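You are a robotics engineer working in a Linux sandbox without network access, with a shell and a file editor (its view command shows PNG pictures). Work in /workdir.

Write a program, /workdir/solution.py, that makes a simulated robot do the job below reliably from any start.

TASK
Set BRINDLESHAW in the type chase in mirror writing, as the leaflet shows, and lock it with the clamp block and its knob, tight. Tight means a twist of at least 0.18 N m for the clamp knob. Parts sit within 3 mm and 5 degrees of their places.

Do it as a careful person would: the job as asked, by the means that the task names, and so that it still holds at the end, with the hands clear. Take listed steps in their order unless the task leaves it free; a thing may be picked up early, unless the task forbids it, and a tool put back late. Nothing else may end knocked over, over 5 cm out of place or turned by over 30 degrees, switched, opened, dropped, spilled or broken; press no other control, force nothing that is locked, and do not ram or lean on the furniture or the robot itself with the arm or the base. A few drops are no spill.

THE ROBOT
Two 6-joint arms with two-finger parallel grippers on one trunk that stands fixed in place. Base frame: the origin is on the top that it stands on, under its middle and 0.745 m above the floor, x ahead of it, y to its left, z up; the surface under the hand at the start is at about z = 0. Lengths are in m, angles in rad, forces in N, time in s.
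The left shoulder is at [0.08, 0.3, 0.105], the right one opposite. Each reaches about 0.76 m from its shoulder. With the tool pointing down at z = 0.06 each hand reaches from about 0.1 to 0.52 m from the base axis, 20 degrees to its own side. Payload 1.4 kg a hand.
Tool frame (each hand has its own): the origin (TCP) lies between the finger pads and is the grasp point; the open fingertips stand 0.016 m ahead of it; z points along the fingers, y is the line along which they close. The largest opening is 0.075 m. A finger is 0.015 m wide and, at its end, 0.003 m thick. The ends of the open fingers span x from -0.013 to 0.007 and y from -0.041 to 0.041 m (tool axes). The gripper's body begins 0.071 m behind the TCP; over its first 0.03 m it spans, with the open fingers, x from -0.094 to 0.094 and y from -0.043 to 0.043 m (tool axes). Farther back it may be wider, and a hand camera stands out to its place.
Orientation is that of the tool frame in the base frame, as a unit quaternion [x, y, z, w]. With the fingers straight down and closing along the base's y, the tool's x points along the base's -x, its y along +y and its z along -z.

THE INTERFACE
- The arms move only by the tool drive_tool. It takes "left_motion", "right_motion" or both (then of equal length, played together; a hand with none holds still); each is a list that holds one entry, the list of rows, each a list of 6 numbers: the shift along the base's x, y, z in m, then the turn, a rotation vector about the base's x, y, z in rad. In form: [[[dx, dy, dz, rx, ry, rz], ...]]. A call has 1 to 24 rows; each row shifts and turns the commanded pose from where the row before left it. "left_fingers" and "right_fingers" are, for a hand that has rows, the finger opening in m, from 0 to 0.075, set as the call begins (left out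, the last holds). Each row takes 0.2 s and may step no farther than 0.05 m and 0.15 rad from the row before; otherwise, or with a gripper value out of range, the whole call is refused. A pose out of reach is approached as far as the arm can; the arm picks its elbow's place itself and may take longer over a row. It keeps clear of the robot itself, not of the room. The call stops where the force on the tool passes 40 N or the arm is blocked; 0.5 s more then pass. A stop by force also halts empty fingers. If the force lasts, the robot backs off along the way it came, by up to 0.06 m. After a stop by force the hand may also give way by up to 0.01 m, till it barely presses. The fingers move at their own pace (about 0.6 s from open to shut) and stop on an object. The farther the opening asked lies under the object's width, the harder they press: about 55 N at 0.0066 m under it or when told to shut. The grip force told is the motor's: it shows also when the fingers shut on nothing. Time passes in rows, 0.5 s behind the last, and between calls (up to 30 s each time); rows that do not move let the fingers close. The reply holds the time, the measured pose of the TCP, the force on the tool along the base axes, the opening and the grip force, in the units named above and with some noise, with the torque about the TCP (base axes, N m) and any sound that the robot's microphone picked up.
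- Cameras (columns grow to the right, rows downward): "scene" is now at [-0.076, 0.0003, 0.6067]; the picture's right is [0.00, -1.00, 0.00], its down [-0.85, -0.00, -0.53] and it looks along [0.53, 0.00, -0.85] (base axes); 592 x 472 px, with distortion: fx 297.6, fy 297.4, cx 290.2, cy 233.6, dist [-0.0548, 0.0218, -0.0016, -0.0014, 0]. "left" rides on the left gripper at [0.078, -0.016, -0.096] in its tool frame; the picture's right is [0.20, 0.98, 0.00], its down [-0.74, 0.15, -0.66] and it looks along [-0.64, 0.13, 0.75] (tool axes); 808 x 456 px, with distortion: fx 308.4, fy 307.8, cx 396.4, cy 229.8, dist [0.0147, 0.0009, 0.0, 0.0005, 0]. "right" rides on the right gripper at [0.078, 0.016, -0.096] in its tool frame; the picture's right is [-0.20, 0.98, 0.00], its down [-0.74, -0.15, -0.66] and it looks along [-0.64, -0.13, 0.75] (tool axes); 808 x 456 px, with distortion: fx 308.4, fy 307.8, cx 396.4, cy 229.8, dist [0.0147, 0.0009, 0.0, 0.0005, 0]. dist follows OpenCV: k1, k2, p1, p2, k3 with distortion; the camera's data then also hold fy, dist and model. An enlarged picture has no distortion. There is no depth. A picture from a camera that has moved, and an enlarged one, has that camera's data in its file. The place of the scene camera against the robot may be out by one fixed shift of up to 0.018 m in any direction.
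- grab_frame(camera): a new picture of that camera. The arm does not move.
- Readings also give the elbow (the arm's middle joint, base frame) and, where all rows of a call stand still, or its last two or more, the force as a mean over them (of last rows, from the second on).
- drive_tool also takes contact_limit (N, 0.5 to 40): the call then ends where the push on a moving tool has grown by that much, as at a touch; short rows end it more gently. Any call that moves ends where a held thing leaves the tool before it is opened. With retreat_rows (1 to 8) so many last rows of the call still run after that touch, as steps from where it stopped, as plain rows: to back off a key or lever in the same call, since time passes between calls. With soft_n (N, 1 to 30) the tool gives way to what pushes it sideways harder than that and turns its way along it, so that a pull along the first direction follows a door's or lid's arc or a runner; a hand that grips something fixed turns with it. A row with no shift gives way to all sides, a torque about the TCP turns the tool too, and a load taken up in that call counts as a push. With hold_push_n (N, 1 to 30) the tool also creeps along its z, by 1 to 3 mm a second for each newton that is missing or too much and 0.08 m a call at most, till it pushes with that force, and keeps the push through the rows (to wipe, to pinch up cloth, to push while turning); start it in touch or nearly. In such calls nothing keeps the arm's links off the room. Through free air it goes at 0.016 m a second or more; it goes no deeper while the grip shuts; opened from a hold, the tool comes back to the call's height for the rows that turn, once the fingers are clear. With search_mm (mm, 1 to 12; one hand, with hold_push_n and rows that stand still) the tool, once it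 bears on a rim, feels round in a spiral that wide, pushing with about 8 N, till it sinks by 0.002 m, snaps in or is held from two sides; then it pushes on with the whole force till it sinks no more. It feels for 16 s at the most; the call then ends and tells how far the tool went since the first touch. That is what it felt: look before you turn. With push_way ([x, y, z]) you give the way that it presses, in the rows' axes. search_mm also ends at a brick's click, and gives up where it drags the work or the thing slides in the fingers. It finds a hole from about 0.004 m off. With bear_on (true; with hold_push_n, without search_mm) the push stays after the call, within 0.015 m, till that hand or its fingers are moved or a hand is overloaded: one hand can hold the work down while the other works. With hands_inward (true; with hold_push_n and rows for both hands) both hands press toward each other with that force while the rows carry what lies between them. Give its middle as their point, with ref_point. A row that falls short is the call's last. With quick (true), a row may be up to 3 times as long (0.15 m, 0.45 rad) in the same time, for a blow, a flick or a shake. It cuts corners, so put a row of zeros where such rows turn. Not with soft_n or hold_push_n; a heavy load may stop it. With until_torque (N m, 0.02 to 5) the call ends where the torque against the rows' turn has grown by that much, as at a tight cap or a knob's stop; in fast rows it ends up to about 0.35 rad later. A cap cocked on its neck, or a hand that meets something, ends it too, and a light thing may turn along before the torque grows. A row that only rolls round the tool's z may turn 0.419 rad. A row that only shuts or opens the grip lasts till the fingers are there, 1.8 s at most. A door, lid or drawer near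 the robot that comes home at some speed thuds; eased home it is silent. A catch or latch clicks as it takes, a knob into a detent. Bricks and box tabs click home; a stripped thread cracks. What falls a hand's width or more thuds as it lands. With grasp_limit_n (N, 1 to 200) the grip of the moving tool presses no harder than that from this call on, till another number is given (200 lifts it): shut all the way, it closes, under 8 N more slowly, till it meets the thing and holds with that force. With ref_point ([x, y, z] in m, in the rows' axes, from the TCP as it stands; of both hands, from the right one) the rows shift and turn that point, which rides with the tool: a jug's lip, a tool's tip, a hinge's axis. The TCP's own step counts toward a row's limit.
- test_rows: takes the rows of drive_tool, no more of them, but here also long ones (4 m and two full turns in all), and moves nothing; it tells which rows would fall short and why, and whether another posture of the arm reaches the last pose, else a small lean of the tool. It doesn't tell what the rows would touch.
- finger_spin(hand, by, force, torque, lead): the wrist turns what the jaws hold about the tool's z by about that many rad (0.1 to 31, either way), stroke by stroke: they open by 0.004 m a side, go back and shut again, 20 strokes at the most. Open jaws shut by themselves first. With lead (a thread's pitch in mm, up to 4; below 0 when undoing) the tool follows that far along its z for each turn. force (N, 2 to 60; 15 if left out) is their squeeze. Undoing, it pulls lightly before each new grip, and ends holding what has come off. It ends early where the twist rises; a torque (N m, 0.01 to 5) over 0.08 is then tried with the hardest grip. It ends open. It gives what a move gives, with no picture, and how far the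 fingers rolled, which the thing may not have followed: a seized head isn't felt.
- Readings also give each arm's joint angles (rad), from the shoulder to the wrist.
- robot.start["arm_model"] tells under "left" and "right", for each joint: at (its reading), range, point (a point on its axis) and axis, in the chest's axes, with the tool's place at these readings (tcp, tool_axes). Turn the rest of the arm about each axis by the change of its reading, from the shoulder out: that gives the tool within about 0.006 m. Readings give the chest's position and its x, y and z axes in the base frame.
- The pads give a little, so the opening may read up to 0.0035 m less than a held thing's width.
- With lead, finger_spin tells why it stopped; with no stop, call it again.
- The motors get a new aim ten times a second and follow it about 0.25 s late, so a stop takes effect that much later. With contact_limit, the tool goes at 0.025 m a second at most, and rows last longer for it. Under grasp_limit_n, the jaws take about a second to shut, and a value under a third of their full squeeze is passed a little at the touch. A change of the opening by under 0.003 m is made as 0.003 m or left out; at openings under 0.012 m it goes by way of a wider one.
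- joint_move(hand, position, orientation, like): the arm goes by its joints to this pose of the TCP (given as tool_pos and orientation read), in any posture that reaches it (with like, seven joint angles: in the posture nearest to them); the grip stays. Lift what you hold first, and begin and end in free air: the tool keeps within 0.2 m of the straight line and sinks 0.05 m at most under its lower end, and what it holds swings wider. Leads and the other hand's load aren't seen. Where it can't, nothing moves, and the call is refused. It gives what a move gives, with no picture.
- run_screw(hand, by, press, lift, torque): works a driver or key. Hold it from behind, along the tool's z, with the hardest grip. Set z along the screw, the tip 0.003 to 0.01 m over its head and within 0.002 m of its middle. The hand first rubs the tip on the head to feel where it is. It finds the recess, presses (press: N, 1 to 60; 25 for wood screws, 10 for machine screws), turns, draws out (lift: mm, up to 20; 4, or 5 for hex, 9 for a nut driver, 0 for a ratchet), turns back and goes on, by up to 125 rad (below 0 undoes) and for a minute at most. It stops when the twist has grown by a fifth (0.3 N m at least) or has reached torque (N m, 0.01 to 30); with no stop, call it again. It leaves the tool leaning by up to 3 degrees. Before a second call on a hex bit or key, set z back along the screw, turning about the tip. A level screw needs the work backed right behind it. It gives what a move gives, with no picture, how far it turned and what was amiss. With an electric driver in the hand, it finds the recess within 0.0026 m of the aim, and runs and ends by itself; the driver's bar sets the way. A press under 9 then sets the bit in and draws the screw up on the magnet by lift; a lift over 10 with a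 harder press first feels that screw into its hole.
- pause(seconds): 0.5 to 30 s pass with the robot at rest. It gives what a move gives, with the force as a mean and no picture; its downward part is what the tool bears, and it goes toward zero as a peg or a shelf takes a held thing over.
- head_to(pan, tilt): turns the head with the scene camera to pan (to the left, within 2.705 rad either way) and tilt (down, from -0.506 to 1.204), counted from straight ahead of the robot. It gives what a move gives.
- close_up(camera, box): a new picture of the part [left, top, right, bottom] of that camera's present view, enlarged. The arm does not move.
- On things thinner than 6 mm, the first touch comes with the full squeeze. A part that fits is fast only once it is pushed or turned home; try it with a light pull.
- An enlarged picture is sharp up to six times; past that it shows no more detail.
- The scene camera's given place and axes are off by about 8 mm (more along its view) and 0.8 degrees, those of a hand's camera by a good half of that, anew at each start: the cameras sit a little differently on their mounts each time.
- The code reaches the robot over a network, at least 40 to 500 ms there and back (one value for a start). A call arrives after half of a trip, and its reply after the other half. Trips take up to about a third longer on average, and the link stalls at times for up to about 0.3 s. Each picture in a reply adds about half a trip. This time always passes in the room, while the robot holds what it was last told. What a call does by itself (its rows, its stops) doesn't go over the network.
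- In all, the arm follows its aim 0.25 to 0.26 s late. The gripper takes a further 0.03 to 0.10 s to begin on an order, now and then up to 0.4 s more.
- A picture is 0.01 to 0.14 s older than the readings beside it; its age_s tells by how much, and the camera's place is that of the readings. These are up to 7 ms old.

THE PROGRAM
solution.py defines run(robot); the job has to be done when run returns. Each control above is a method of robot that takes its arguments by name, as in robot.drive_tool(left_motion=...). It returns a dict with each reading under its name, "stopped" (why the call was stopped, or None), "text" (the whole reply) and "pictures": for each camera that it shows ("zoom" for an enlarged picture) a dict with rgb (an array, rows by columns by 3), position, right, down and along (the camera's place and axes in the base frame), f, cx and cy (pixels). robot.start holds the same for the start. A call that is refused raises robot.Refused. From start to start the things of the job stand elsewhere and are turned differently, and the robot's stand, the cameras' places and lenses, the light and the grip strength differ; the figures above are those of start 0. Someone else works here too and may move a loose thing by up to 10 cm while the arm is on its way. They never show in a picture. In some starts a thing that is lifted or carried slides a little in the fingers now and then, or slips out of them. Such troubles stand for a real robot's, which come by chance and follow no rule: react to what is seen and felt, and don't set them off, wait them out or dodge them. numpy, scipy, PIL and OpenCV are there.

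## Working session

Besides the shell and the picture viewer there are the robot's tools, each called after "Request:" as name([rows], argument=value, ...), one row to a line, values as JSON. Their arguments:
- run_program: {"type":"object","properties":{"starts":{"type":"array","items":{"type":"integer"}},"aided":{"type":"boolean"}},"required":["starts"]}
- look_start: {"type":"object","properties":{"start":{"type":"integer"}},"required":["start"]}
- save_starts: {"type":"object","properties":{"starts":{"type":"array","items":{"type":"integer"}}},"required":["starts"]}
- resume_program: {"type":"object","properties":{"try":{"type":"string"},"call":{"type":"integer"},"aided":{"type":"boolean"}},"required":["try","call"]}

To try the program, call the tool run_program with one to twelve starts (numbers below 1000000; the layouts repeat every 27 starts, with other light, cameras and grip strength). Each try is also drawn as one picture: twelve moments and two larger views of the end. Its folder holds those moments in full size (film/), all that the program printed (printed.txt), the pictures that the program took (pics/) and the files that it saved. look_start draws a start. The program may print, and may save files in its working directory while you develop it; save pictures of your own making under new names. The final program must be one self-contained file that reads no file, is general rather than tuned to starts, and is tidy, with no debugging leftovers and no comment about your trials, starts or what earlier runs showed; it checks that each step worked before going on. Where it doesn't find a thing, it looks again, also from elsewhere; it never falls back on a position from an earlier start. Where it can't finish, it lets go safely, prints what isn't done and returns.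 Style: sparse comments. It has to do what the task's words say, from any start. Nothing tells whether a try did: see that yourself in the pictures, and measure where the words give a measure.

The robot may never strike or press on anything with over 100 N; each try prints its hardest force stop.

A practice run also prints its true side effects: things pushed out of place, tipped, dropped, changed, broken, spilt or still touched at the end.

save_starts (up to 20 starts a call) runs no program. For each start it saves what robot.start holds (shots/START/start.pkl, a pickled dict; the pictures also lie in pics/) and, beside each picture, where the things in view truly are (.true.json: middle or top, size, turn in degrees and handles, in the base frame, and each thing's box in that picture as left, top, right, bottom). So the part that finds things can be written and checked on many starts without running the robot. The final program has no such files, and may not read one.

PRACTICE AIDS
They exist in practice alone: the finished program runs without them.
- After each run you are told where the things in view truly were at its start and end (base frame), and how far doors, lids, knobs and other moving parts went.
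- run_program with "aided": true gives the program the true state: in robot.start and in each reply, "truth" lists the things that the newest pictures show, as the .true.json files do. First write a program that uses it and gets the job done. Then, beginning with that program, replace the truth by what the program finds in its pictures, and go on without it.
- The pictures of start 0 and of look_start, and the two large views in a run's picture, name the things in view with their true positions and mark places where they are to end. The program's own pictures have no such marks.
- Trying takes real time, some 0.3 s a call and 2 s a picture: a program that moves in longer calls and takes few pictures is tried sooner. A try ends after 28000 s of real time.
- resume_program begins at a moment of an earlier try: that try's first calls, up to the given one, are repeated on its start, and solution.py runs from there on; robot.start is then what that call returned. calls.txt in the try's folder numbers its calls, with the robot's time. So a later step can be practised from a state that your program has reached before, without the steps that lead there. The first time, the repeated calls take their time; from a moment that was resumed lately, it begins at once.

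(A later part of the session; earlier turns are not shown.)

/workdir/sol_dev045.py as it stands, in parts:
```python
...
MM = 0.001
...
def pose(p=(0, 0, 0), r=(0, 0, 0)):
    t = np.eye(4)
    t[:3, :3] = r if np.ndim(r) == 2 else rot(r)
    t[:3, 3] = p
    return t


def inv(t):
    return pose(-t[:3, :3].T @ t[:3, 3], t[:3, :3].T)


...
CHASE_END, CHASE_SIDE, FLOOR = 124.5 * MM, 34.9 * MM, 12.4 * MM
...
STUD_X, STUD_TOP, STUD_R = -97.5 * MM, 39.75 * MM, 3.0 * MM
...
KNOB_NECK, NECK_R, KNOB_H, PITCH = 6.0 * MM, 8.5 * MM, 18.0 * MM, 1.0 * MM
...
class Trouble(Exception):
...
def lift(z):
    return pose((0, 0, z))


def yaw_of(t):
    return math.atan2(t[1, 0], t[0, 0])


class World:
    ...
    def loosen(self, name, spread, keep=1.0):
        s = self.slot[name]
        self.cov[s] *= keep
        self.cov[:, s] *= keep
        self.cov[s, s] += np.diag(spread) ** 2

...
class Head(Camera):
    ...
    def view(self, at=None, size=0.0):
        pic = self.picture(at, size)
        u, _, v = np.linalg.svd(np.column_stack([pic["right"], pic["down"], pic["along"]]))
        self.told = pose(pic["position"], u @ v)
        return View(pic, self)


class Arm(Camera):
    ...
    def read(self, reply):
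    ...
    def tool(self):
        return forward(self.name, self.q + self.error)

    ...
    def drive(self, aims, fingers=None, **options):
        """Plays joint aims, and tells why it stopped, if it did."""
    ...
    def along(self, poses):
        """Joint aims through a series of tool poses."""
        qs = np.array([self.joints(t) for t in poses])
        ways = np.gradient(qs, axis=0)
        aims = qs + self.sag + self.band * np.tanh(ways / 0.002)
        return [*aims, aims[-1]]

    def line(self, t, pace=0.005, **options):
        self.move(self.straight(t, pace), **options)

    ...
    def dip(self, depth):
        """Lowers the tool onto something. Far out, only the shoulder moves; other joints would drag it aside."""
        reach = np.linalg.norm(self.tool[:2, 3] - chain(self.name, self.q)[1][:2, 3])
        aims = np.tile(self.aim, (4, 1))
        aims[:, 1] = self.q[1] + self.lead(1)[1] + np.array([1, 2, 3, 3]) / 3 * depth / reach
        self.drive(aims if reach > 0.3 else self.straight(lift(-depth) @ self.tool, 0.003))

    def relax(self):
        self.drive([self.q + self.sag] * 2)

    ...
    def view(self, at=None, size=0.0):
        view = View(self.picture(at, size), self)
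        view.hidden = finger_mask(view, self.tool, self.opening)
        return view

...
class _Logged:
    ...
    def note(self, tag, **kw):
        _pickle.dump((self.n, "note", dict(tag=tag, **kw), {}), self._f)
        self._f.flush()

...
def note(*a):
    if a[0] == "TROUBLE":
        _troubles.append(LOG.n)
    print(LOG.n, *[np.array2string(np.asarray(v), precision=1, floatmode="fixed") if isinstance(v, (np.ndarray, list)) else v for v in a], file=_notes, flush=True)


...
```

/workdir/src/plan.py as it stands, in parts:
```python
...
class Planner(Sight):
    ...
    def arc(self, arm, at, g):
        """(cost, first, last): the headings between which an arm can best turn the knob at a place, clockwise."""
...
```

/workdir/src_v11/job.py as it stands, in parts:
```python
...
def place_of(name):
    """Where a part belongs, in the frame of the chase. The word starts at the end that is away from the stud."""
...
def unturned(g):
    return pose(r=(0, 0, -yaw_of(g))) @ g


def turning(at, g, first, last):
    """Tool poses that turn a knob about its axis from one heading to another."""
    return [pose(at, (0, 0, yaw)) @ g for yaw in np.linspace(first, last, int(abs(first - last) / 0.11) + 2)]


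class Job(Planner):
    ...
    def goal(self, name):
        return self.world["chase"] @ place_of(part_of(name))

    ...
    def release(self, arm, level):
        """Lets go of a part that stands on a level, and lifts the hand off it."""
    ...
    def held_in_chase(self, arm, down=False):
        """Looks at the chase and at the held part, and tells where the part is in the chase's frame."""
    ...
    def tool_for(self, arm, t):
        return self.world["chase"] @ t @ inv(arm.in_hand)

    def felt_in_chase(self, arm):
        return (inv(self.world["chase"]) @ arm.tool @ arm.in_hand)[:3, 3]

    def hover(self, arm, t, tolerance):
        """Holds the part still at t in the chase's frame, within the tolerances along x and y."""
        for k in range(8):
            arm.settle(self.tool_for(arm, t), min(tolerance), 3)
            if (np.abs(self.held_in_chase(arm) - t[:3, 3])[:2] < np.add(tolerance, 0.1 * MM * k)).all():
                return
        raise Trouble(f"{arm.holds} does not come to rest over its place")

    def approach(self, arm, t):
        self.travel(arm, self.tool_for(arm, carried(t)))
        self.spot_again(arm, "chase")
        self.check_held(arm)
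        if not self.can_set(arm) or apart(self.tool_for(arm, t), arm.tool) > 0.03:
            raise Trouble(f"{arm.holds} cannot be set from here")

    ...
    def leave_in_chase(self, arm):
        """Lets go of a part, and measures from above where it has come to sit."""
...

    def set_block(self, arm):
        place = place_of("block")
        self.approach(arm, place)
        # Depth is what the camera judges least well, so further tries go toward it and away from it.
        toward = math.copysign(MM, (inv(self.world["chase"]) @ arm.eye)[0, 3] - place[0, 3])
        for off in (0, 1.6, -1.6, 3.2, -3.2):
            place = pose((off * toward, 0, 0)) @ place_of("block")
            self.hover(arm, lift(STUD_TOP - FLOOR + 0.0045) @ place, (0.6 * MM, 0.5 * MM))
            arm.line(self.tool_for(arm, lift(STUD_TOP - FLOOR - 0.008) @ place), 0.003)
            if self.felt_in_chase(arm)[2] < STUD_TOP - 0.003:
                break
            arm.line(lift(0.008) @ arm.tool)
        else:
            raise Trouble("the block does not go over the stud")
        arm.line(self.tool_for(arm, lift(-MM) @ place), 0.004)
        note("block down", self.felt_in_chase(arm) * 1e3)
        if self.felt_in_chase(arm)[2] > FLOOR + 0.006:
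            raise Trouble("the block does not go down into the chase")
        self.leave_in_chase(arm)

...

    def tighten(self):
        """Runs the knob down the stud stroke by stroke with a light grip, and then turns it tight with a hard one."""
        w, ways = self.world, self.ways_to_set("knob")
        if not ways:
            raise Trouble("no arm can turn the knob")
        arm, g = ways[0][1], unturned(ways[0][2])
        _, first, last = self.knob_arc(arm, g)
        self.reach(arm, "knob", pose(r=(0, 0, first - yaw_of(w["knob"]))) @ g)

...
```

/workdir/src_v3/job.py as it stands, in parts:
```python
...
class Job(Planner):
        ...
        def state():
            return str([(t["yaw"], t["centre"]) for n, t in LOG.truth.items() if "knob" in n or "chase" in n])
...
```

```bash
cd /workdir; cat src/devlog.py; cat dev.py; sed -n '/^698 /,/^712 /p' runs/045_start250/notes.txt | cut -c1-220; sed -n 695,708p runs/045_start250/calls.txt | cut -c1-200
```

```text
import pickle as _pickle, time as _time
np.set_printoptions(precision=4, suppress=True, linewidth=170)


class _Logged:
    """Development only: records every call and reply."""
    def __init__(self, robot):
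        self._r = robot
        self.start = robot.start
        self.Refused = robot.Refused
        self._f = open("log.pkl", "wb")
        self.n = 0
        self.truth = {}
        self._put("start", {}, robot.start)

    def _put(self, name, args, r):
        for t in r.get("truth") or []:
            self.truth[t["name"]] = t
        lite = {k: v for k, v in r.items() if k != "pictures"}
        lite["pictures"] = {c: {k: v for k, v in p.items() if k != "rgb"} for c, p in (r.get("pictures") or {}).items()}
        _pickle.dump((self.n, name, args, lite), self._f)
        self._f.flush()

    def note(self, tag, **kw):
        _pickle.dump((self.n, "note", dict(tag=tag, **kw), {}), self._f)
        self._f.flush()

    def __getattr__(self, name):
        fn = getattr(self._r, name)
        def call(**kw):
            r = fn(**kw)
            self.n += 1
            self._put(name, kw, r)
            return r
        return call


_run = run


def run(robot):
    t0 = _time.time()
    lg = _Logged(robot)
    globals()["LOG"] = lg
    try:
        _run(lg)
    except Exception as e:
        import traceback
        traceback.print_exc(file=_notes)
        _notes.flush()
        print("CRASH", repr(e)[:200])
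    finally:
        print("real seconds", round(_time.time() - t0), "cpu", round(_time.process_time()), "calls", lg.n, "troubles at", _troubles)


U = np.array([1e3, 1e3, 1e3, 57.3, 57.3, 57.3])
_notes = open("notes.txt", "w")


_troubles = []


def note(*a):
    if a[0] == "TROUBLE":
        _troubles.append(LOG.n)
    print(LOG.n, *[np.array2string(np.asarray(v), precision=1, floatmode="fixed") if isinstance(v, (np.ndarray, list)) else v for v in a], file=_notes, flush=True)


def show(tag, views, model, t):
    import sys
    if sys._getframe(2).f_code.co_name == "best_lie":
        return
    for k, v in enumerate(views):
        im = np.ascontiguousarray(v.rgb[:, :, ::-1].astype(np.uint8))
        if v.hidden is not None:
            cv2.drawContours(im, cv2.findContours((v.hidden > 0.5).astype(np.uint8), cv2.RETR_LIST, cv2.CHAIN_APPROX_SIMPLE)[0], -1, (255, 0, 255), 1)
        e = model(apply(inv(t), v.eye[:3, 3]))
        for u in v.project(apply(t, e[:, :3])):
            if abs(u).max() < 3000:
                cv2.circle(im, tuple(np.round(u * 8).astype(int).tolist()), 10, (0, 255, 0), -1, cv2.LINE_AA, 3)
        cv2.imwrite(f"fit_{LOG.n:04d}_{tag}_{k}.jpg", im)


def _short(n):
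    n = n.split()
    return n[1].upper() if n[0] == "letter" else n[0] if n[-1] == "tray" else {"leaflet": "card"}.get(n[-1], n[-1])


def true_pose(name):
    for n, t in LOG.truth.items():
        if _short(n) == name:
            return pose((*t["centre"][:2], t["foot_top_z"][0]), (0, 0, math.radians(t["yaw"])))


def check(camera, name, w):
    t = true_pose(part_of(name))
    if fallen(name):
        tr = [v for n, v in LOG.truth.items() if _short(n) == part_of(name)]
        note("   truth", name, apply(w[name], size_of(name) * (0, 0, 0.5)) * 1e3, rotvec(w[name]) * 57.3, tr and (tr[0]["centre"], tr[0].get("tilt"), tr[0]["yaw"], tr[0]["foot_top_z"]).__repr__())
    elif t is not None:
        d = difference(t, w[name], np.zeros(3)) * U
        note("   truth", name, d[[0, 1, 2, 5]], "WRONG" if np.abs(d[:2]).max() > 45 or (abs(d[5]) > 10 and name != "knob") else "")


def state():
    return str([(t["yaw"], t["centre"]) for n, t in LOG.truth.items() if "knob" in n or "chase" in n])


def devend(job):
    if "chase" in job.world:
        job.head.turn(math.atan2(job.world["chase"][1, 3], job.world["chase"][0, 3]))
        job.look(job.head)


_read = Arm.read


def _reading(self, reply):
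    _read(self, reply)
    self.force = np.array(reply[self.name + "_force"])


Arm.read = _reading
from devutil import *
import time
from mont import mont
for f in 'kin view track models solids find'.split():
    if os.path.exists(f'src/{f}.py'): exec(compile(open(f'src/{f}.py').read(),f'src/{f}.py','exec'))
class Cam:
    def __init__(s,pic):
        u,_,v=np.linalg.svd(np.column_stack([pic['right'],pic['down'],pic['along']])); s.eye=pose(pic['position'],u@v)
def tpose(t): return pose((*t['centre'][:2],t['foot_top_z'][0]),(0,0,math.radians(t['yaw'])))
def short(n):
    n=n.split(); return n[1].upper() if n[0]=='letter' else n[0] if n[-1]=='tray' else n[-1]
def qof(r,h): return np.delete(r[h+'_joint angles'],2)
def mkview(p,card=None,grow=0.025):
    v=View(p,Cam(p)); r=p['read']; S=grown(MAST,0.012)
    for h in SIDE:
        A=arm_solids(h,qof(r,h),r[h+'_gripper_width'])
        if h==p['cam']:
            v.hidden=finger_mask(v,v.eye@inv(nominal_lens(h)),r[h+'_gripper_width']); A=A[:5]
        S+=grown(A,grow)
    if card is not None: S+=grown(card_solids(card),0.005)
    v.hide(S); return v
def alltruth(d):
    T={}
    for n,name,args,r in load(d):
        for t in r.get('truth') or []: T[short(t['name'])]=tpose(t)
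    return T
STARTS=[27,28,29,30,31,32,33,34,35,36,38,39]

def cardof(s):
    d=f'runs/010_start{s}'; F=[]
    for p in shots(d):
        if p['kind']=='scene': F+=spot_card(mkview(p,None,0.012))
    return sorted(F,key=lambda f:-f[0])
698 knob down [ 0.3  0.3 -2.1] [(-82.0, [0.243, 0.211, 0.02]), (165.0, [0.23, 0.304, 0.048])]
702 held knob 1 0.99 65 [-0.0 -0.0  0.0 -0.1 -0.0 -0.1]
702 follow chase 0.79 0.89 198 [-0.7  1.8  0.1 -0.2 -0.0  0.4]
702    truth chase [ 1.4 -0.7  0.1  0.3] 
702 IN CHASE [ 2.2 -0.5  5.0] [-0.5 -0.1 -0.1]
705 SET knob [  1.7  -0.7   5.0  -0.1  -0.7 132.0]
705 route left 0 20 [np.float64(0.071), np.float64(0.071)]
707 follow knob 0.34 0.34 82 [ 0.8  9.1 -1.8  0.8  0.1  2.1]
708 TROUBLE Trouble('knob is not where it was')
718 verify scene knob 0.41 0.39 148 [-8.2 -4.4  0.2  0.0 -0.0  2.2]
722 verify scene knob 0.27 0.26 164 [-4.8 -0.7 -0.6  0.0 -0.0 -2.8]
723 verify scene knob 0.41 0.44 84 [-0.7  1.7  0.1 -0.0  0.0 -4.3]
724 FALLEN scene knob1 0.42 57 [506.1  -9.8   0.3] [ -1.6  -1.3 -92.6]
728 verify scene knob 0.41 0.38 158 [-6.3 -3.1 -0.7  0.0 -0.0 -2.2]
728 route left 0 15 [np.float64(0.07), np.float64(0.073)]
733 verify scene knob 0.4 0.36 158 [-4.9 -3.3 -0.0  0.0 -0.0  1.5]
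737 verify scene knob 0.38 0.39 150 [-3.9 -0.4  0.7  0.0 -0.1  2.0]
738 verify scene knob 0.37 0.37 164 [-5.5  2.0  0.2  0.0  0.0 -4.1]
739 FALLEN scene knob1 0.61 28 [240.9 322.6   2.3] [ -1.2  -1.0 -84.4]
743 verify scene knob 0.42 0.44 86 [ 1.4  1.9 -3.1 -0.2  0.2 -1.4]
744 verify scene knob 0.42 0.38 144 [-3.3  0.8  0.1 -0.0 -0.0 -0.2]
745 FALLEN scene knob1 0.76 16 [243.1 326.8  -4.0] [  0.7   0.9 -81.7]
746 FALLEN scene knob1 0.48 48 [514.5 115.7 -10.8] [ -1.7  -1.2 -89.2]
750 verify scene knob 0.37 0.36 162 [-2.3 -2.2  0.1 -0.1  0.0  0.1]
754 verify scene knob 0.32 0.3 164 [ 1.9 -2.6 -1.9  0.1 -0.1 -0.2]
754 route left 0 1 [np.float64(0.073), np.float64(0.073)]
760 verify scene knob 0.43 0.45 84 [-2.7  1.2  3.6  0.1 -0.1 -4.7]
761 verify scene knob 0.29 0.31 153 [ 1.4  1.0  4.2  0.0  0.2 -6.3]
762 FALLEN scene knob1 0.53 45 [502.9 136.3   0.7] [ 1.0 -0.7 94.0]
763 FALLEN scene knob1 0.73 26 [240.1 323.7   1.3] [ -0.4  -0.3 -84.3]
763 route left 0 12 [np.float64(0.073), np.float64(0.073)]
769 verify scene knob 0.46 0.48 82 [-2.3  1.4  3.2  0.2 -0.1 -5.0]
770 verify scene knob 0.28 0.29 155 [ 2.2  2.6  3.4 -0.2  0.1  2.9]
771 FALLEN scene knob1 0.53 48 [494.7 133.8   6.3] [ 0.6 -0.6 93.3]
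771 route left 0 12 [np.float64(0.073), np.float64(0.073)]
776 route left 0 23 [np.float64(0.073), np.float64(0.073)]
778 reset aim True [ 1.3 -0.6 -0.0 -0.1  1.9  1.3]
778 route right 0 1 [np.float64(0.066), np.float64(0.067)]
784 verify scene knob 0.39 0.34 158 [-3.7 -2.9 -1.9  0.1 -0.1  1.4]
784 route right 0 12 [np.float64(0.067), np.float64(0.067)]
790 verify scene knob 0.4 0.36 158 [-5.9 -0.8 -1.1  0.0  0.1  1.0]
790 route right 0 12 [np.float64(0.067), np.float64(0.067)]
796 verify scene knob 0.38 0.34 158 [-4.0 -0.6 -1.3 -0.2 -0.0  0.5]
796 route right 0 23 [np.float64(0.066), np.float64(0.067)]
801 verify scene knob 0.41 0.36 158 [-2.8 -0.9  0.6 -0.0 -0.4  1.8]
805 verify scene knob 0.41 0.38 150 [-6.5 -3.4  0.4 -0.1  0.1  5.6]
806 verify scene knob 0.37 0.37 164 [-2.7  2.7 -5.8 -0.3  0.1 -2.4]
807 FALLEN scene knob1 0.61 28 [241.3 323.5   1.4] [ -0.5  -0.2 -83.4]
811 verify scene knob 0.4 0.39 86 [-0.1  2.0 -0.6 -0.2  0.2 -0.3]
812 verify scene knob 0.3 0.31 155 [-1.9  1.5  8.0 -0.1  0.2  0.4]
813 FALLEN scene knob1 0.52 47 [498.7 135.9   4.1] [ 3.1 -2.0 92.7]
814 FALLEN scene knob1 0.79 20 [241.6 325.2  -1.3] [ -0.1   0.1 -83.5]
814 route left 0 20 [np.float64(0.073), np.float64(0.181)]
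820 verify scene knob 0.39 0.36 86 [ 0.5  2.3 -1.1 -0.1 -0.1 -2.8]
821 verify scene knob 0.31 0.33 153 [-3.5  0.9  9.5 -0.2  0.1 -0.1]
822 FALLEN scene knob1 0.54 45 [493.5 134.8  10.1] [-1.8  1.8 89.8]
823 FALLEN scene knob1 0.79 20 [241.7 325.2  -1.4] [ -0.2  -0.0 -83.4]
823 route left 0 38 [np.float64(0.181), np.float64(0.101)]
830 verify scene knob 0.4 0.4 86 [ 0.2  2.1 -1.7 -0.2  0.0 -1.6]
831 verify scene knob 0.27 0.28 156 [-2.2  1.4  7.0 -0.1  0.3  0.6]
832 FALLEN scene knob1 0.45 55 [507.9 135.7  -7.2] [ 2.0 -1.9 95.5]
833 FALLEN scene knob1 0.77 16 [242.4 325.9  -2.7] [  0.1   0.2 -83.0]
833 route left 0 13 [np.float64(0.101), np.float64(0.179)]
839 verify scene knob 0.41 0.41 86 [ 2.4  2.2 -4.6 -0.4  0.4 -0.3]
840 verify scene knob 0.3 0.32 154 [-7.0  0.8 13.0 -0.3  0.2  0.5]
841 FALLEN scene knob1 0.54 47 [508.3 137.1  -5.0] [ 0.1  0.2 91.7]
842 FALLEN scene knob1 0.8 15 [242.4 326.1  -2.8] [  0.3   0.4 -82.4]
842 route left 0 36 [np.float64(0.181), np.float64(0.101)]
848 route left 0 19 [np.float64(0.101), np.float64(0.052)]
853 route left 0 45 [np.float64(0.052), np.float64(0.073)]
860 verify scene knob 0.41 0.41 86 [ 1.7  2.4 -4.1 -0.3  0.4 -0.0]
861 verify scene knob 0.32 0.35 155 [-3.9  1.6  9.3  0.3  0.4  1.0]
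862 FALLEN scene knob1 0.51 45 [506.0 135.1  -2.6] [-0.0 -0.1 93.8]
863 FALLEN scene knob1 0.65 30 [237.3 321.7   5.7] [ -0.2   0.3 -81.7]
863 route left 0 12 [np.float64(0.072), np.float64(0.073)]
864 route right 0 20 [np.float64(0.068), np.float64(0.182)]
870 verify scene knob 0.41 0.36 158 [-7.0 -4.8  7.5  0.2 -0.5  1.9]
870 route right 0 38 [np.float64(0.182), np.float64(0.09)]
877 verify scene knob 0.43 0.39 158 [-5.4 -2.3 -1.9  0.3 -0.3 -1.6]
877 route right 0 13 [np.float64(0.091), np.float64(0.172)]
883 verify scene knob 0.41 0.38 158 [-2.9 -2.2 -4.7 -0.3 -0.3  2.7]
883 route right 0 36 [np.float64(0.173), np.float64(0.09)]
890 verify scene knob 0.4 0.35 158 [-0.8 -2.5 -2.2 -0.2 -0.3  0.9]
890 route right 0 19 [np.float64(0.09), np.float64(0.052)]
895 route right 0 45 [np.float64(0.052), np.float64(0.067)]
902 verify scene knob 0.41 0.37 158 [-7.0 -4.9  7.6  0.1 -0.5  1.1]
902 route right 0 12 [np.float64(0.066), np.float64(0.067)]
903 TROUBLE NotFound('not found: knob')
913 verify scene knob 0.43 0.4 150 [-5.5 -2.9 -1.1 -0.1 -0.2  5.5]
914 verify scene knob 0.36 0.36 164 [-11.2  -5.9  11.2   0.1  -0.2   0.6]
915 FALLEN scene knob1 0.54 34 [234.8 318.8  12.6] [  4.3   5.4 -79.6]
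919 verify scene knob 0.28 0.26 164 [-6.7 -0.2  1.4  0.2 -0.4 -3.6]
920 verify scene knob 0.45 0.47 86 [-3.4  1.6  3.8  0.0  0.2 -0.3]
921 FALLEN scene knob1 0.43 58 [510.8 -10.6  -4.2] [ -1.8  -1.8 -92.6]
922 FALLEN scene knob1 0.49 47 [499.5 134.3   3.9] [ 3.3 -1.0 91.8]
923 FALLEN scene knob1 0.71 28 [239.7 323.5   2.1] [ -0.1   0.2 -82.8]
927 verify scene knob 0.39 0.34 158 [-9.2 -5.7 10.4  0.3 -0.4  1.8]
931 verify scene knob 0.4 0.34 158 [-6.4 -4.7  6.2 -0.1 -0.4  2.0]
935 verify scene knob 0.42 0.39 148 [-2.7 -2.9 -7.4 -0.2 -0.1  6.8]
939 verify scene knob 0.44 0.44 84 [ 4.3  1.6 -4.8 -0.2  0.1 -1.2]
940 verify scene knob 0.29 0.29 164 [-1.1 -3.5 -4.2  0.2 -0.3 -1.9]
941 FALLEN scene knob1 0.48 46 [491.0   3.0  15.0] [ 2.9 -1.6 92.3]
942 FALLEN scene knob1 0.45 46 [506.2 135.4  -1.5] [-5.7 -3.1 90.0]
946 verify scene knob 0.34 0.34 162 [-3.6 -3.0  4.3 -0.2  0.2 -1.3]
950 verify scene knob 0.31 0.27 164 [-0.7  0.5  2.6 -0.1 -0.1  2.6]
950 route left 0 1 [np.float64(0.072), np.float64(0.073)]
956 verify scene knob 0.44 0.46 86 [ 2.5  2.2 -5.3 -0.8  0.3 -0.6]
957 verify scene knob 0.28 0.27 164 [-5.0 -5.4 -0.1  0.7  0.1 -1.3]
958 FALLEN scene knob1 0.52 45 [499.2   1.0   6.9] [-0.2  0.2 89.0]
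959 FALLEN scene knob1 0.68 28 [239.0 323.2   2.8] [ -0.3   0.4 -81.7]
960 FALLEN scene knob1 0.22 46 [501.7  45.9   3.9] [  0.7   0.6 -87.5]
960 route left 0 12 [np.float64(0.072), np.float64(0.073)]
966 verify scene knob 0.44 0.47 86 [ 1.9  2.2 -4.5 -0.6  0.6  0.2]
967 verify scene knob 0.3 0.3 144 [-1.6 -5.3  7.1 -0.2  0.6  1.2]
968 FALLEN scene knob1 0.48 46 [495.2  -8.1  11.2] [-0.8  0.8 90.9]
969 FALLEN scene knob1 0.29 60 [502.7  41.2  11.1] [-20.1 -47.8  -9.0]
969 route left 0 12 [np.float64(0.072), np.float64(0.073)]
975 verify scene knob 0.29 0.29 152 [-7.6 -4.3 14.2 -0.6  0.5  3.7]
976 verify scene knob 0.27 0.32 148 [-14.7   0.6  19.9  -0.1   0.9   0.9]
977 FALLEN scene knob1 0.48 47 [493.4   2.3  12.9] [ 1.2 -1.1 92.4]
978 FALLEN scene knob1 0.27 46 [505.2  42.8   0.3] [ 1.3 -1.3 93.7]
978 route left 0 23 [np.float64(0.073), np.float64(0.073)]
979 route right 0 1 [np.float64(0.068), np.float64(0.067)]
985 verify scene knob 0.4 0.35 160 [-5.3 -3.1 -1.7 -0.1 -0.1  0.2]
985 route right 0 12 [np.float64(0.067), np.float64(0.067)]
991 verify scene knob 0.39 0.36 158 [-3.8 -1.9 -1.1 -0.6 -0.1  3.9]
991 route right 0 12 [np.float64(0.066), np.float64(0.067)]
997 verify scene knob 0.38 0.35 158 [-5.8 -2.8  2.1 -0.5 -0.0  5.1]
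997 route right 0 23 [np.float64(0.065), np.float64(0.067)]
1002 verify scene knob 0.41 0.37 158 [-3.7 -2.2 -4.7  0.6 -0.1  0.6]
1006 verify scene knob 0.42 0.37 150 [-2.6 -1.9 -8.2 -0.4  0.2  2.3]
1007 verify scene knob 0.38 0.39 164 [-5.4  2.8  0.2 -0.2 -0.4 -3.4]
1008 FALLEN scene knob1 0.59 28 [241.3 323.4   1.7] [ -0.2   0.0 -83.6]
1012 verify scene knob 0.29 0.28 164 [ 0.9 -5.8 -6.5  0.3 -0.5 -3.8]
1013 verify scene knob 0.25 0.3 151 [-10.7   2.2  16.3  -0.3   0.5   5.8]
1014 FALLEN scene knob1 0.47 48 [497.6   0.9   8.8] [-0.7  1.0 88.9]
1015 FALLEN scene knob1 0.28 46 [509.0  43.0  -3.6] [ 0.8 -0.8 92.1]
1016 FALLEN scene knob1 0.64 29 [238.9 322.8   3.6] [ -0.3  -0.0 -83.8]
1016 route left 0 20 [np.float64(0.074), np.float64(0.181)]
1022 verify scene knob 0.31 0.32 143 [-12.7  -4.9  19.1  -0.8   0.1   5.0]
1023 verify scene knob 0.27 0.32 154 [-11.4   4.5  16.4  -0.1   0.9   3.8]
1024 FALLEN scene knob1 0.49 46 [494.1   1.2  12.5] [-0.9  1.1 89.4]
1025 FALLEN scene knob1 0.21 54 [497.1  43.5   8.1] [-0.7  0.4 88.2]
1026 FALLEN scene knob1 0.64 30 [237.4 321.8   5.8] [  0.0   0.8 -81.7]
1026 route left 0 38 [np.float64(0.181), np.float64(0.101)]
1033 verify scene knob 0.31 0.29 162 [ 3.3 -6.3 -9.2  0.1 -0.2 -2.0]
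1034 verify scene knob 0.25 0.29 152 [-10.4   2.4  15.8  -0.4   0.4   5.9]
1035 FALLEN scene knob1 0.54 44 [496.9   1.1   9.6] [-0.5  0.7 89.3]
< truncated lines 307-308 >
...ne knob1 0.64 29 [238.6 322.4   4.2] [ -0.6  -0.3 -84.5]
1037 route left 0 13 [np.float64(0.101), np.float64(0.179)]
1043 verify scene knob 0.31 0.33 142 [-11.4  -4.8  17.8  -0.3   0.6   5.2]
1044 verify scene knob 0.26 0.31 153 [-12.1   1.0  17.3   0.1   1.1   1.3]
1045 FALLEN scene knob1 0.5 45 [496.2  -8.3  10.5] [-1.1  1.2 89.2]
1046 FALLEN scene knob1 0.27 44 [506.0  42.4   0.6] [  2.5   2.2 -96.0]
1047 FALLEN scene knob1 0.76 16 [242.6 326.4  -2.9] [  0.6   0.8 -81.3]
1047 route left 0 36 [np.float64(0.18), np.float64(0.101)]
1054 verify scene knob 0.29 0.27 164 [-1.5 -0.7 -3.9  0.4 -0.5 -2.4]
1055 verify scene knob 0.39 0.37 164 [ 0.7  1.9 -6.8  0.1 -0.5  0.4]
1056 FALLEN scene knob1 0.44 60 [512.6 -10.7  -5.9] [ -0.6  -2.1 -91.8]
1057 FALLEN scene knob1 0.82 22 [241.2 326.0  -1.1] [  1.5   2.5 -78.8]
1057 route left 0 19 [np.float64(0.101), np.float64(0.052)]
1063 verify scene knob 0.27 0.31 139 [  3.4  -1.4 -11.5   0.1  -0.6   3.2]
1064 verify scene knob 0.32 0.31 164 [ 4.1  4.0  5.9  0.1 -0.4  0.9]
1065 FALLEN scene knob1 0.37 47 [ 99.9 -12.8   9.0] [ -3.9  -0.9 176.7]
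1065 route left 0 45 [np.float64(0.051), np.float64(0.073)]
1072 verify scene knob 0.3 0.29 141 [-2.9 -5.4  7.9  0.5  0.9 -0.3]
1073 verify scene knob 0.25 0.3 153 [-12.1   1.1  16.9  -0.0   1.5   0.7]
1074 FALLEN scene knob1 0.51 46 [500.3   1.7   6.1] [ 1.0 -0.9 91.9]
1075 FALLEN scene knob1 0.29 62 [504.6  51.3   9.5] [ 19.6 -47.9  10.3]
1076 FALLEN scene knob1 0.76 16 [242.4 326.0  -2.4] [  0.4   0.6 -82.5]
1076 route left 0 12 [np.float64(0.073), np.float64(0.073)]
1077 route right 0 20 [np.float64(0.068), np.float64(0.182)]
1083 verify scene knob 0.42 0.38 158 [-3.0 -2.3 -5.1 -0.3 -0.2  2.4]
1083 route right 0 38 [np.float64(0.181), np.float64(0.09)]
1090 verify scene knob 0.43 0.39 156 [  5.2   1.0 -17.6  -0.8   0.8   1.4]
1090 route right 0 13 [np.float64(0.09), np.float64(0.172)]
1093 verify right knob 0.31 0.32 162 [ 4.2 -0.1  0.1 -0.0  0.1  2.9]
1094 FALLEN right knob1 0.45 79 [  63.5 -421.6   16.2] [-0.7  1.3 89.5]
1098 verify scene knob 0.43 0.39 158 [  2.2   0.4 -13.6   0.6  -0.3   4.6]
1098 route right 0 36 [np.float64(0.171), np.float64(0.09)]
1105 verify scene knob 0.41 0.36 158 [-0.7 -2.6 -1.7 -0.2  0.2  0.8]
1105 route right 0 19 [np.float64(0.091), np.float64(0.052)]
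1110 route right 0 45 [np.float64(0.053), np.float64(0.067)]
1117 verify scene knob 0.43 0.4 158 [-3.6 -2.1 -4.9  0.5 -0.3 -1.4]
1117 route right 0 12 [np.float64(0.067), np.float64(0.067)]
1118 TROUBLE NotFound('not found: knob')
1128 verify scene knob 0.45 0.41 150 [-2.2 -1.6 -8.5  0.2 -0.1  0.5]
1129 verify scene knob 0.37 0.39 164 [-8.9 -5.0  7.4 -0.4 -0.5 -2.1]
1130 FALLEN scene knob1 0.0 0 [245.2 329.0 -14.0] [ 0.5 -1.8  9.1]
1134 verify scene knob 0.46 0.48 86 [ 1.9  2.1 -4.1 -0.5  0.2 -0.3]
1135 verify scene knob 0.3 0.29 162 [-0.3 -6.2 -4.6  0.0  0.3  3.6]
1136 FALLEN scene knob1 0.41 53 [505.9 -10.1   0.3] [-1.1  1.0 88.2]
1137 FALLEN scene knob1 0.29 46 [503.5  42.7   1.7] [  1.4   2.6 -83.8]
1138 FALLEN scene knob1 0.66 29 [238.7 322.4   3.8] [ -0.7  -0.4 -83.7]
1142 verify scene knob 0.43 0.38 158 [  1.9   0.2 -13.3   0.8  -0.4   4.8]
1146 verify scene knob 0.41 0.37 158 [-5.4 -3.5 -0.3 -0.1  0.8 -0.8]
1150 verify scene knob 0.43 0.4 150 [-3.6 -2.6 -3.6 -0.6  0.3  4.5]
1151 verify scene knob 0.37 0.36 164 [-8.7 -2.8  7.3 -1.0 -0.1 -0.4]
1152 FALLEN scene knob1 0.73 23 [242.5 324.9  -0.7] [  0.1   0.2 -83.0]
1156 verify scene knob 0.29 0.29 148 [ 8.5 -4.2 -3.4 -0.1  1.0  1.6]
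1157 verify scene knob 0.44 0.46 82 [-2.5  0.8  2.6 -0.4  0.6 -3.7]
1158 FALLEN scene knob1 0.42 52 [496.0  -8.8  10.4] [-1.3  1.4 87.5]
1159 FALLEN scene knob1 0.74 26 [240.1 323.7   1.4] [ -0.5  -0.3 -83.7]
1163 verify scene knob 0.34 0.33 162 [-3.2 -2.7  1.9 -0.9 -0.3 -0.9]
1167 verify scene knob 0.3 0.27 164 [-2.1  4.2  8.8  0.1  0.3 -3.2]
1167 route left 0 1 [np.float64(0.072), np.float64(0.073)]
1173 verify scene knob 0.48 0.52 82 [-6.9  0.9 10.6 -0.4 -0.4 -7.9]
1174 verify scene knob 0.34 0.37 151 [-13.3   2.0  18.4   0.3   1.9   2.2]
1175 FALLEN scene knob1 0.51 46 [499.5 135.9   4.0] [ 0.7 -0.8 92.8]
1176 FALLEN scene knob1 0.7 28 [239.2 323.0   2.9] [ -0.3  -0.0 -83.4]
1176 route left 0 12 [np.float64(0.072), np.float64(0.073)]
1182 verify scene knob 0.44 0.44 86 [-11.9   0.5  16.4  -0.1  -0.2  -2.3]
1183 verify scene knob 0.29 0.31 157 [-14.7   1.2  20.4  -0.5   0.8   3.6]
1184 FALLEN scene knob1 0.45 49 [491.3 133.1  10.1] [-3.7  1.7 91.1]
1184 route left 0 12 [np.float64(0.072), np.float64(0.073)]
1189 route left 0 23 [np.float64(0.073), np.float64(0.073)]
1190 route right 0 1 [np.float64(0.068), np.float64(0.067)]
1196 verify scene knob 0.39 0.34 158 [-6.3 -2.6  6.4 -0.2 -1.7 -0.6]
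1196 route right 0 12 [np.float64(0.066), np.float64(0.067)]
1202 verify scene knob 0.39 0.34 158 [-4.4 -1.7  3.3  0.0 -1.6 -1.1]
1202 route right 0 12 [np.float64(0.067), np.float64(0.067)]
1208 verify scene knob 0.39 0.33 158 [-3.7 -1.4  1.9 -0.3 -1.3  0.3]
1208 route right 0 23 [np.float64(0.065), np.float64(0.067)]
1213 verify scene knob 0.4 0.34 158 [-2.0  0.7 -6.9  0.2 -0.5  1.8]
1217 verify scene knob 0.45 0.42 150 [-9.7 -2.8  0.4 -0.4 -0.3  6.9]
1218 FALLEN scene knob1 0.58 16 [245.9 327.8  -6.1] [ -0.5  -0.5 -87.8]
1222 verify scene knob 0.42 0.41 86 [-7.8  1.1 10.5  0.2 -0.6 -2.6]
1223 verify scene knob 0.31 0.34 152 [-10.7   0.2  16.0   0.7   1.4  -4.0]
1224 FALLEN scene knob1 0.49 46 [499.9 135.6   3.0] [ 2.2 -1.3 91.3]
1224 route left 0 20 [np.float64(0.073), np.float64(0.181)]
1230 verify scene knob 0.46 0.47 84 [-6.5  0.9 10.0  0.2 -0.3 -6.6]
1231 verify scene knob 0.45 0.42 142 [-7.0 -2.2  6.2 -0.6 -0.4  0.4]
1232 FALLEN scene knob1 0.64 30 [237.7 322.3   4.8] [  0.2   0.8 -81.1]
1233 FALLEN scene knob1 0.45 53 [509.6 135.7  -6.2] [ 1.1 -1.2 95.5]
1233 route left 0 38 [np.float64(0.181), np.float64(0.101)]
1240 verify scene knob 0.47 0.47 82 [-9.7  0.8 14.7  1.2 -0.1 -5.1]
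1241 verify scene knob 0.43 0.4 142 [-4.7 -0.3  2.5 -0.4 -0.4  0.2]
1242 FALLEN scene knob1 0.7 28 [238.3 322.2   4.3] [ -0.7  -0.4 -83.7]
1243 FALLEN scene knob1 0.48 53 [510.8 136.1  -7.5] [ 2.1 -2.1 95.5]
1243 route left 0 13 [np.float64(0.101), np.float64(0.179)]
1249 verify scene knob 0.48 0.49 84 [-12.6   0.2  19.4   0.6  -0.5  -5.5]
1250 verify scene knob 0.44 0.41 142 [-5.6 -1.2  4.0 -0.7 -0.5  0.2]
1251 FALLEN scene knob1 0.71 28 [239.0 322.9   3.2] [ -0.5  -0.2 -83.3]
1251 route left 0 36 [np.float64(0.179), np.float64(0.101)]
1258 verify scene knob 0.42 0.39 142 [-4.4 -0.2  2.2 -0.2 -0.6  0.4]
1259 FALLEN scene knob1 0.66 30 [237.3 321.2   6.1] [ -1.0  -0.7 -84.4]
1259 route left 0 19 [np.float64(0.101), np.float64(0.052)]
1265 verify scene knob 0.28 0.32 142 [ 0.3 -1.3  3.9 -0.1 -2.3  1.3]
1266 FALLEN scene knob1 0.39 59 [108.7 -12.9 -21.2] [ 1.2 -1.1 93.2]
1266 route left 0 45 [np.float64(0.053), np.float64(0.073)]
1273 verify scene knob 0.47 0.47 86 [-8.7  0.8 13.2  0.1  0.1 -6.3]
1274 verify scene knob 0.42 0.39 144 [ 2.2  5.3 -8.9  0.1 -0.3  1.3]
1275 FALLEN scene knob1 0.68 29 [238.1 322.0   4.7] [ -0.8  -0.5 -83.7]
1276 FALLEN scene knob1 0.42 55 [496.3 135.8   6.7] [ 3.8 -2.2 93.4]
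1276 route left 0 12 [np.float64(0.073), np.float64(0.073)]
1277 route right 0 20 [np.float64(0.068), np.float64(0.182)]
1283 verify scene knob 0.44 0.41 158 [  7.5   4.0 -22.3  -0.2   0.7   0.4]
1283 route right 0 38 [np.float64(0.181), np.float64(0.09)]
1290 verify scene knob 0.4 0.35 158 [-0.7 -2.5 -2.8 -0.5 -0.5 -0.9]
1290 route right 0 13 [np.float64(0.091), np.float64(0.172)]
1296 verify scene knob 0.44 0.4 158 [  9.5   5.3 -25.7   0.6   1.2   1.1]
1296 route right 0 36 [np.float64(0.173), np.float64(0.09)]
1303 verify scene knob 0.39 0.36 158 [-6.6 -3.2  3.2 -0.5 -0.2  4.5]
1303 route right 0 19 [np.float64(0.091), np.float64(0.052)]
1308 route right 0 45 [np.float64(0.051), np.float64(0.067)]
1315 verify scene knob 0.38 0.34 158 [-4.8 -3.8  3.7 -0.5 -1.2  2.1]
1315 route right 0 12 [np.float64(0.066), np.float64(0.067)]
1316 TROUBLE NotFound('not found: knob')
1326 verify scene knob 0.47 0.46 150 [ -0.4  -2.2 -12.0  -0.7  -0.2   7.5]
1327 verify scene knob 0.39 0.39 162 [ 11.7  14.5 -25.8  -1.5   1.4   0.8]
1328 FALLEN scene knob1 0.52 28 [240.6 321.9   3.6] [ -0.9  -1.0 -89.6]
1332 verify scene knob 0.29 0.28 162 [-17.5   0.5  12.6  -0.3  -1.2   0.5]
1333 verify scene knob 0.42 0.42 86 [-6.9  1.6 10.2  1.4 -0.1 -4.6]
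1334 FALLEN scene knob1 0.42 53 [494.6  -9.1  12.8] [-6.3  1.4 87.8]
1335 FALLEN scene knob1 0.53 47 [509.0 135.5  -5.4] [-1.0  0.3 90.9]
1339 verify scene knob 0.43 0.39 158 [-7.6 -4.4  4.9  0.4 -0.2  2.4]
1343 verify scene knob 0.43 0.4 158 [-11.4  -6.8  14.1  -0.7  -1.2   1.8]
1347 verify scene knob 0.43 0.4 152 [-7.5 -2.5  3.7  0.2 -1.0  3.0]
1348 verify scene knob 0.35 0.37 164 [-10.7  -5.2  10.5  -0.8  -0.5   3.1]
1349 FALLEN scene knob1 0.0 0 [246.1 330.6 -16.8] [ 0.3 -0.5  8.6]
1353 verify scene knob 0.29 0.29 164 [-16.7  -2.1  12.2  -0.1  -1.8   2.2]
1354 verify scene knob 0.42 0.44 86 [ 5.4  2.7 -9.6 -0.1  0.1 -0.8]
1355 FALLEN scene knob1 0.49 47 [492.9   2.4  13.5] [ 1.3 -1.0 92.0]
1356 FALLEN scene knob1 0.51 45 [499.7 134.5   4.5] [-2.9  1.5 91.9]
1357 FALLEN scene knob1 0.85 13 [245.5 329.3  -7.8] [  1.9   2.1 -78.3]
1361 verify scene knob 0.33 0.35 164 [ 1.9  1.0 -4.5 -0.7  0.0  0.2]
1364 route left 0 1 [np.float64(0.072), np.float64(0.073)]
1370 verify scene knob 0.41 0.43 86 [  7.5   2.9 -12.8  -0.3   0.4  -0.7]
1371 verify scene knob 0.28 0.26 162 [-3.3 -5.3 -2.1  0.5 -1.2 -2.5]
1372 FALLEN scene knob1 0.51 47 [502.8   0.5   3.2] [-0.6  0.7 89.4]
1373 FALLEN scene knob1 0.77 25 [240.5 324.1   0.7] [ -0.4  -0.2 -84.1]
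1374 FALLEN scene knob1 0.29 61 [503.2  91.8  10.2] [  0.0 -48.6   0.4]
1374 route left 0 12 [np.float64(0.072), np.float64(0.073)]
1380 verify scene knob 0.41 0.42 86 [ 0.9  2.0 -2.8 -0.6  2.0  0.2]
1381 verify scene knob 0.34 0.36 139 [-6.2 -5.7 11.4 -0.1  1.6  4.4]
1382 FALLEN scene knob1 0.47 47 [502.0   1.4   4.0] [ 0.9 -0.7 91.3]
1383 FALLEN scene knob1 0.29 46 [497.8  86.8   6.7] [ -1.3  -1.4 -89.4]
1383 route left 0 12 [np.float64(0.073), np.float64(0.073)]
1389 verify scene knob 0.28 0.28 164 [-11.4  -4.7   6.7   0.9  -1.6  -4.7]
1390 verify scene knob 0.31 0.36 146 [-28.4   5.3  33.4  -0.7   1.1   4.7]
1391 FALLEN scene knob1 0.42 54 [501.8   0.4   4.4] [-1.2  0.6 88.6]
1392 FALLEN scene knob1 0.24 47 [499.9  44.7   5.0] [-2.3  3.5 83.9]
1392 route left 0 23 [np.float64(0.073), np.float64(0.073)]
1393 route right 0 1 [np.float64(0.068), np.float64(0.067)]
1399 verify scene knob 0.4 0.36 158 [-10.5  -5.7  10.0   0.2  -0.6   1.7]
1399 route right 0 12 [np.float64(0.067), np.float64(0.067)]
1405 verify scene knob 0.4 0.35 158 [-10.2  -5.6   8.9  -0.6  -0.1   0.7]
1405 route right 0 12 [np.float64(0.066), np.float64(0.067)]
1411 verify scene knob 0.42 0.39 158 [-4.6 -2.7 -3.4 -0.1  0.2 -1.0]
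1411 route right 0 23 [np.float64(0.067), np.float64(0.067)]
1416 verify scene knob 0.4 0.36 158 [-12.2  -3.2  10.5  -1.6  -1.5   6.6]
1420 verify scene knob 0.4 0.41 150 [-19.0  -5.2  25.9  -0.1  -0.4   1.0]
1421 verify scene knob 0.38 0.41 164 [-14.4  -6.6  16.4  -0.3   0.6  -0.5]
1422 FALLEN scene knob1 0.54 17 [247.5 325.0  -3.3] [   6.1    8.0 -131.3]
1426 verify scene knob 0.44 0.44 84 [-14.1   0.4  20.6   0.9   0.6  -2.7]
1427 verify scene knob 0.35 0.37 138 [-39.2  -2.7  45.6  -1.4   0.7   7.1]
1428 FALLEN scene knob1 0.45 53 [501.7   0.1   4.4] [-1.4  1.4 87.6]
1429 FALLEN scene knob1 0.2 45 [499.5  52.1   6.3] [ -1.2  -0.9 -91.3]
1430 FALLEN scene knob1 0.76 16 [242.4 326.1  -2.5] [  0.4   0.5 -82.6]
1430 route left 0 20 [np.float64(0.072), np.float64(0.181)]
1436 verify scene knob 0.32 0.33 142 [-17.1  -4.9  23.0  -1.6   1.3   5.9]
1437 verify scene knob 0.41 0.41 86 [-9.9  1.0 13.6  0.8  1.0  1.0]
1438 FALLEN scene knob1 0.51 48 [499.3   0.1   7.3] [-4.1  1.2 86.5]
1439 FALLEN scene knob1 0.28 45 [497.5  50.4   7.9] [-1.1  1.1 87.2]
1440 FALLEN scene knob1 0.76 16 [244.6 328.5  -6.5] [  1.5   1.6 -80.2]
1440 route left 0 38 [np.float64(0.18), np.float64(0.101)]
1447 verify scene knob 0.32 0.33 146 [-6.8 -5.3 12.1  0.7  1.7  3.8]
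1448 verify scene knob 0.43 0.43 86 [-8.7  0.8 11.9 -0.2 -0.3 -1.9]
1449 FALLEN scene knob1 0.46 53 [501.2   0.3   5.1] [-1.6  0.9 88.2]
1450 FALLEN scene knob1 0.26 53 [505.4  46.5   0.0] [-0.3  0.2 90.5]
1451 FALLEN scene knob1 0.77 16 [244.6 328.5  -6.5] [  1.4   1.6 -80.2]
1451 route left 0 13 [np.float64(0.102), np.float64(0.179)]
1457 verify scene knob 0.33 0.34 141 [-21.6  -4.4  27.4  -0.9   1.7   6.4]
1458 verify scene knob 0.44 0.44 84 [-9.3  0.7 14.2  0.3 -0.3 -5.4]
1459 FALLEN scene knob1 0.71 17 [242.3 325.6  -2.2] [ -0.1   0.0 -83.7]
1460 FALLEN scene knob1 0.52 45 [498.2   1.2   8.0] [-0.1 -0.1 89.2]
1461 FALLEN scene knob1 0.22 53 [507.3  50.0  -2.7] [-0.5  0.5 90.2]
1461 route left 0 36 [np.float64(0.181), np.float64(0.101)]
1468 verify scene knob 0.35 0.36 143 [-3.8 -1.1  9.5 -1.2  0.9  4.7]
1469 verify scene knob 0.44 0.41 142 [-4.2 -0.1  1.7 -1.1 -0.6  0.8]
1470 FALLEN scene knob1 0.47 51 [504.4  -8.4   2.0] [ -0.2  -0.2 -89.8]
1471 FALLEN scene knob1 0.68 28 [239.2 323.7   2.4] [  0.6   1.4 -79.9]
1471 route left 0 19 [np.float64(0.102), np.float64(0.052)]
1477 verify scene knob 0.36 0.38 164 [ 14.9   4.7 -14.3  -1.2  -0.4  -3.7]
1477 route left 0 45 [np.float64(0.052), np.float64(0.073)]
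1484 verify scene knob 0.31 0.32 142 [-18.9  -4.8  24.7  -1.7   1.5   6.0]
1485 verify scene knob 0.43 0.43 86 [-12.1   0.4  16.9   0.0   0.6  -0.9]
1486 FALLEN scene knob1 0.52 45 [499.5   1.0   6.7] [-0.2  0.2 89.6]
1487 FALLEN scene knob1 0.22 42 [499.3  48.1   6.1] [  1.0  -0.7 103.2]
1488 FALLEN scene knob1 0.79 16 [244.5 328.3  -6.2] [  1.4   1.5 -80.4]
1488 route left 0 12 [np.float64(0.073), np.float64(0.073)]
1489 route right 0 20 [np.float64(0.068), np.float64(0.182)]
1495 verify scene knob 0.41 0.37 158 [-3.2 -2.2 -5.8 -0.4  0.3  1.0]
1495 route right 0 38 [np.float64(0.181), np.float64(0.09)]
1502 verify scene knob 0.43 0.39 158 [-7.5 -3.9  1.4 -0.2  0.3 -0.5]
1502 route right 0 13 [np.float64(0.09), np.float64(0.172)]
1508 verify scene knob 0.41 0.38 158 [  4.5   1.2 -17.0   0.0  -0.5   3.6]
1508 route right 0 36 [np.float64(0.173), np.float64(0.09)]
1515 verify scene knob 0.42 0.4 158 [  4.5   1.6 -16.0   1.3  -0.7  -6.3]
1515 route right 0 19 [np.float64(0.091), np.float64(0.052)]
1520 route right 0 45 [np.float64(0.053), np.float64(0.067)]
1527 verify scene knob 0.4 0.38 160 [  2.4   0.4 -13.9  -2.3  -0.0   2.1]
1527 route right 0 12 [np.float64(0.066), np.float64(0.067)]
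1528 TROUBLE NotFound('not found: knob')
695 1119.8 s drive_tool
696 1120.1 s close_up
697 1120.6 s grab_frame
698 1122.4 s drive_tool
699 1126.0 s drive_tool
700 1127.1 s drive_tool
701 1127.4 s close_up
702 1127.8 s grab_frame
703 1129.2 s drive_tool
704 1131.0 s drive_tool
705 1132.7 s drive_tool
706 1138.2 s drive_tool
707 1138.5 s close_up
708 1139.0 s grab_frame
```

```bash
cd /workdir; cat > p205.py <<'EOF'
from ed import sub
s=open('src/job.py').read()
a=s.index('    def set_block(self, arm):'); b=s.index('    def tighten(self):')
new='''    def tries_at(self, arm, place):
        """Shifts with which to try a place. Depth is what the camera judges least well, so they go along its view."""
        toward = (inv(self.world["chase"]) @ arm.eye - place)[:3, 3] * (1, 1, 0)
        return [pose(off * MM * toward / np.linalg.norm(toward)) for off in (0, 1.6, -1.6, 3.2, -3.2)]

    def set_block(self, arm):
        self.approach(arm, place_of("block"))
        for shift in self.tries_at(arm, place_of("block")):
            place = shift @ place_of("block")
            self.hover(arm, lift(STUD_TOP - FLOOR + 0.0045) @ place, (0.6 * MM, 0.5 * MM))
            arm.line(self.tool_for(arm, lift(STUD_TOP - FLOOR - 0.008) @ place), 0.003)
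            if self.felt_in_chase(arm)[2] < STUD_TOP - 0.003:
                break
            arm.line(lift(0.008) @ arm.tool)
        else:
            raise Trouble("the block does not go over the stud")
        arm.line(self.tool_for(arm, lift(-MM) @ place), 0.004)
        note("block down", self.felt_in_chase(arm) * 1e3)
        if self.felt_in_chase(arm)[2] > FLOOR + 0.006:
            raise Trouble("the block does not go down into the chase")
        self.leave_in_chase(arm)

    def knob_arc(self, arm, g):
        return self.arc(arm, self.goal("knob")[:3, 3], unturned(g))

    def set_knob(self, arm):
        """Starts the knob on the stud, and lets go only once a light pull shows that the thread has caught."""
        _, first, last = self.knob_arc(arm, inv(arm.in_hand))

        def on_stud():
            return pose((STUD_X, 0, STUD_TOP), (0, 0, first - yaw_of(inv(arm.in_hand)) - yaw_of(self.world["chase"])))

        def resists_pull():
            arm.relax()
            before = arm.tool[2, 3]
            arm.line(lift(0.005) @ arm.tool)
            note("pull", round((arm.tool[2, 3] - before) * 1e3, 1), arm.force, state())
            return arm.tool[2, 3] - before < 2.2 * MM
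        self.approach(arm, on_stud())
        for shift in self.tries_at(arm, on_stud()):
            self.hover(arm, lift(0.004) @ shift @ on_stud(), (0.5 * MM, 0.5 * MM))
            arm.dip(self.felt_in_chase(arm)[2] - STUD_TOP + 0.004)
            note("knob down", (self.felt_in_chase(arm) - (STUD_X, 0, STUD_TOP)) * 1e3, state())
            if np.linalg.norm(self.felt_in_chase(arm)[:2] - (shift @ on_stud())[:2, 3]) < 3 * MM:
                at = (lift(-0.002) @ arm.tool @ arm.in_hand)[:3, 3]
                arm.drive(arm.along(turning(at, unturned(inv(arm.in_hand)), first, last)), until_torque=0.35)
                if resists_pull():
                    break
            arm.line(lift(0.008) @ arm.tool)
            self.held_in_chase(arm)
        else:
            raise Trouble("the knob does not go onto the stud")
        self.turned = first - last
        self.release(arm, STUD_TOP - PITCH)
        self.world.loosen("knob", [0, 0, 1.5 * MM, 0, 0, 0])

'''
open('src/job.py','w').write(s[:a]+new+s[b:])
EOF
python3 p205.py
cat > src/e18.py <<'EOF'


_tries_at = Job.tries_at


def _bad_first(self, arm, place):
    good = _tries_at(self, arm, place)
    if arm.holds != "knob":
        return good
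    return [good[3] @ good[1], good[4] @ good[2], good[3], good[4]] + good


Job.tries_at = _bad_first
EOF
./build.sh plan.py job.py e18.py; echo ok
```

```text
ok
```

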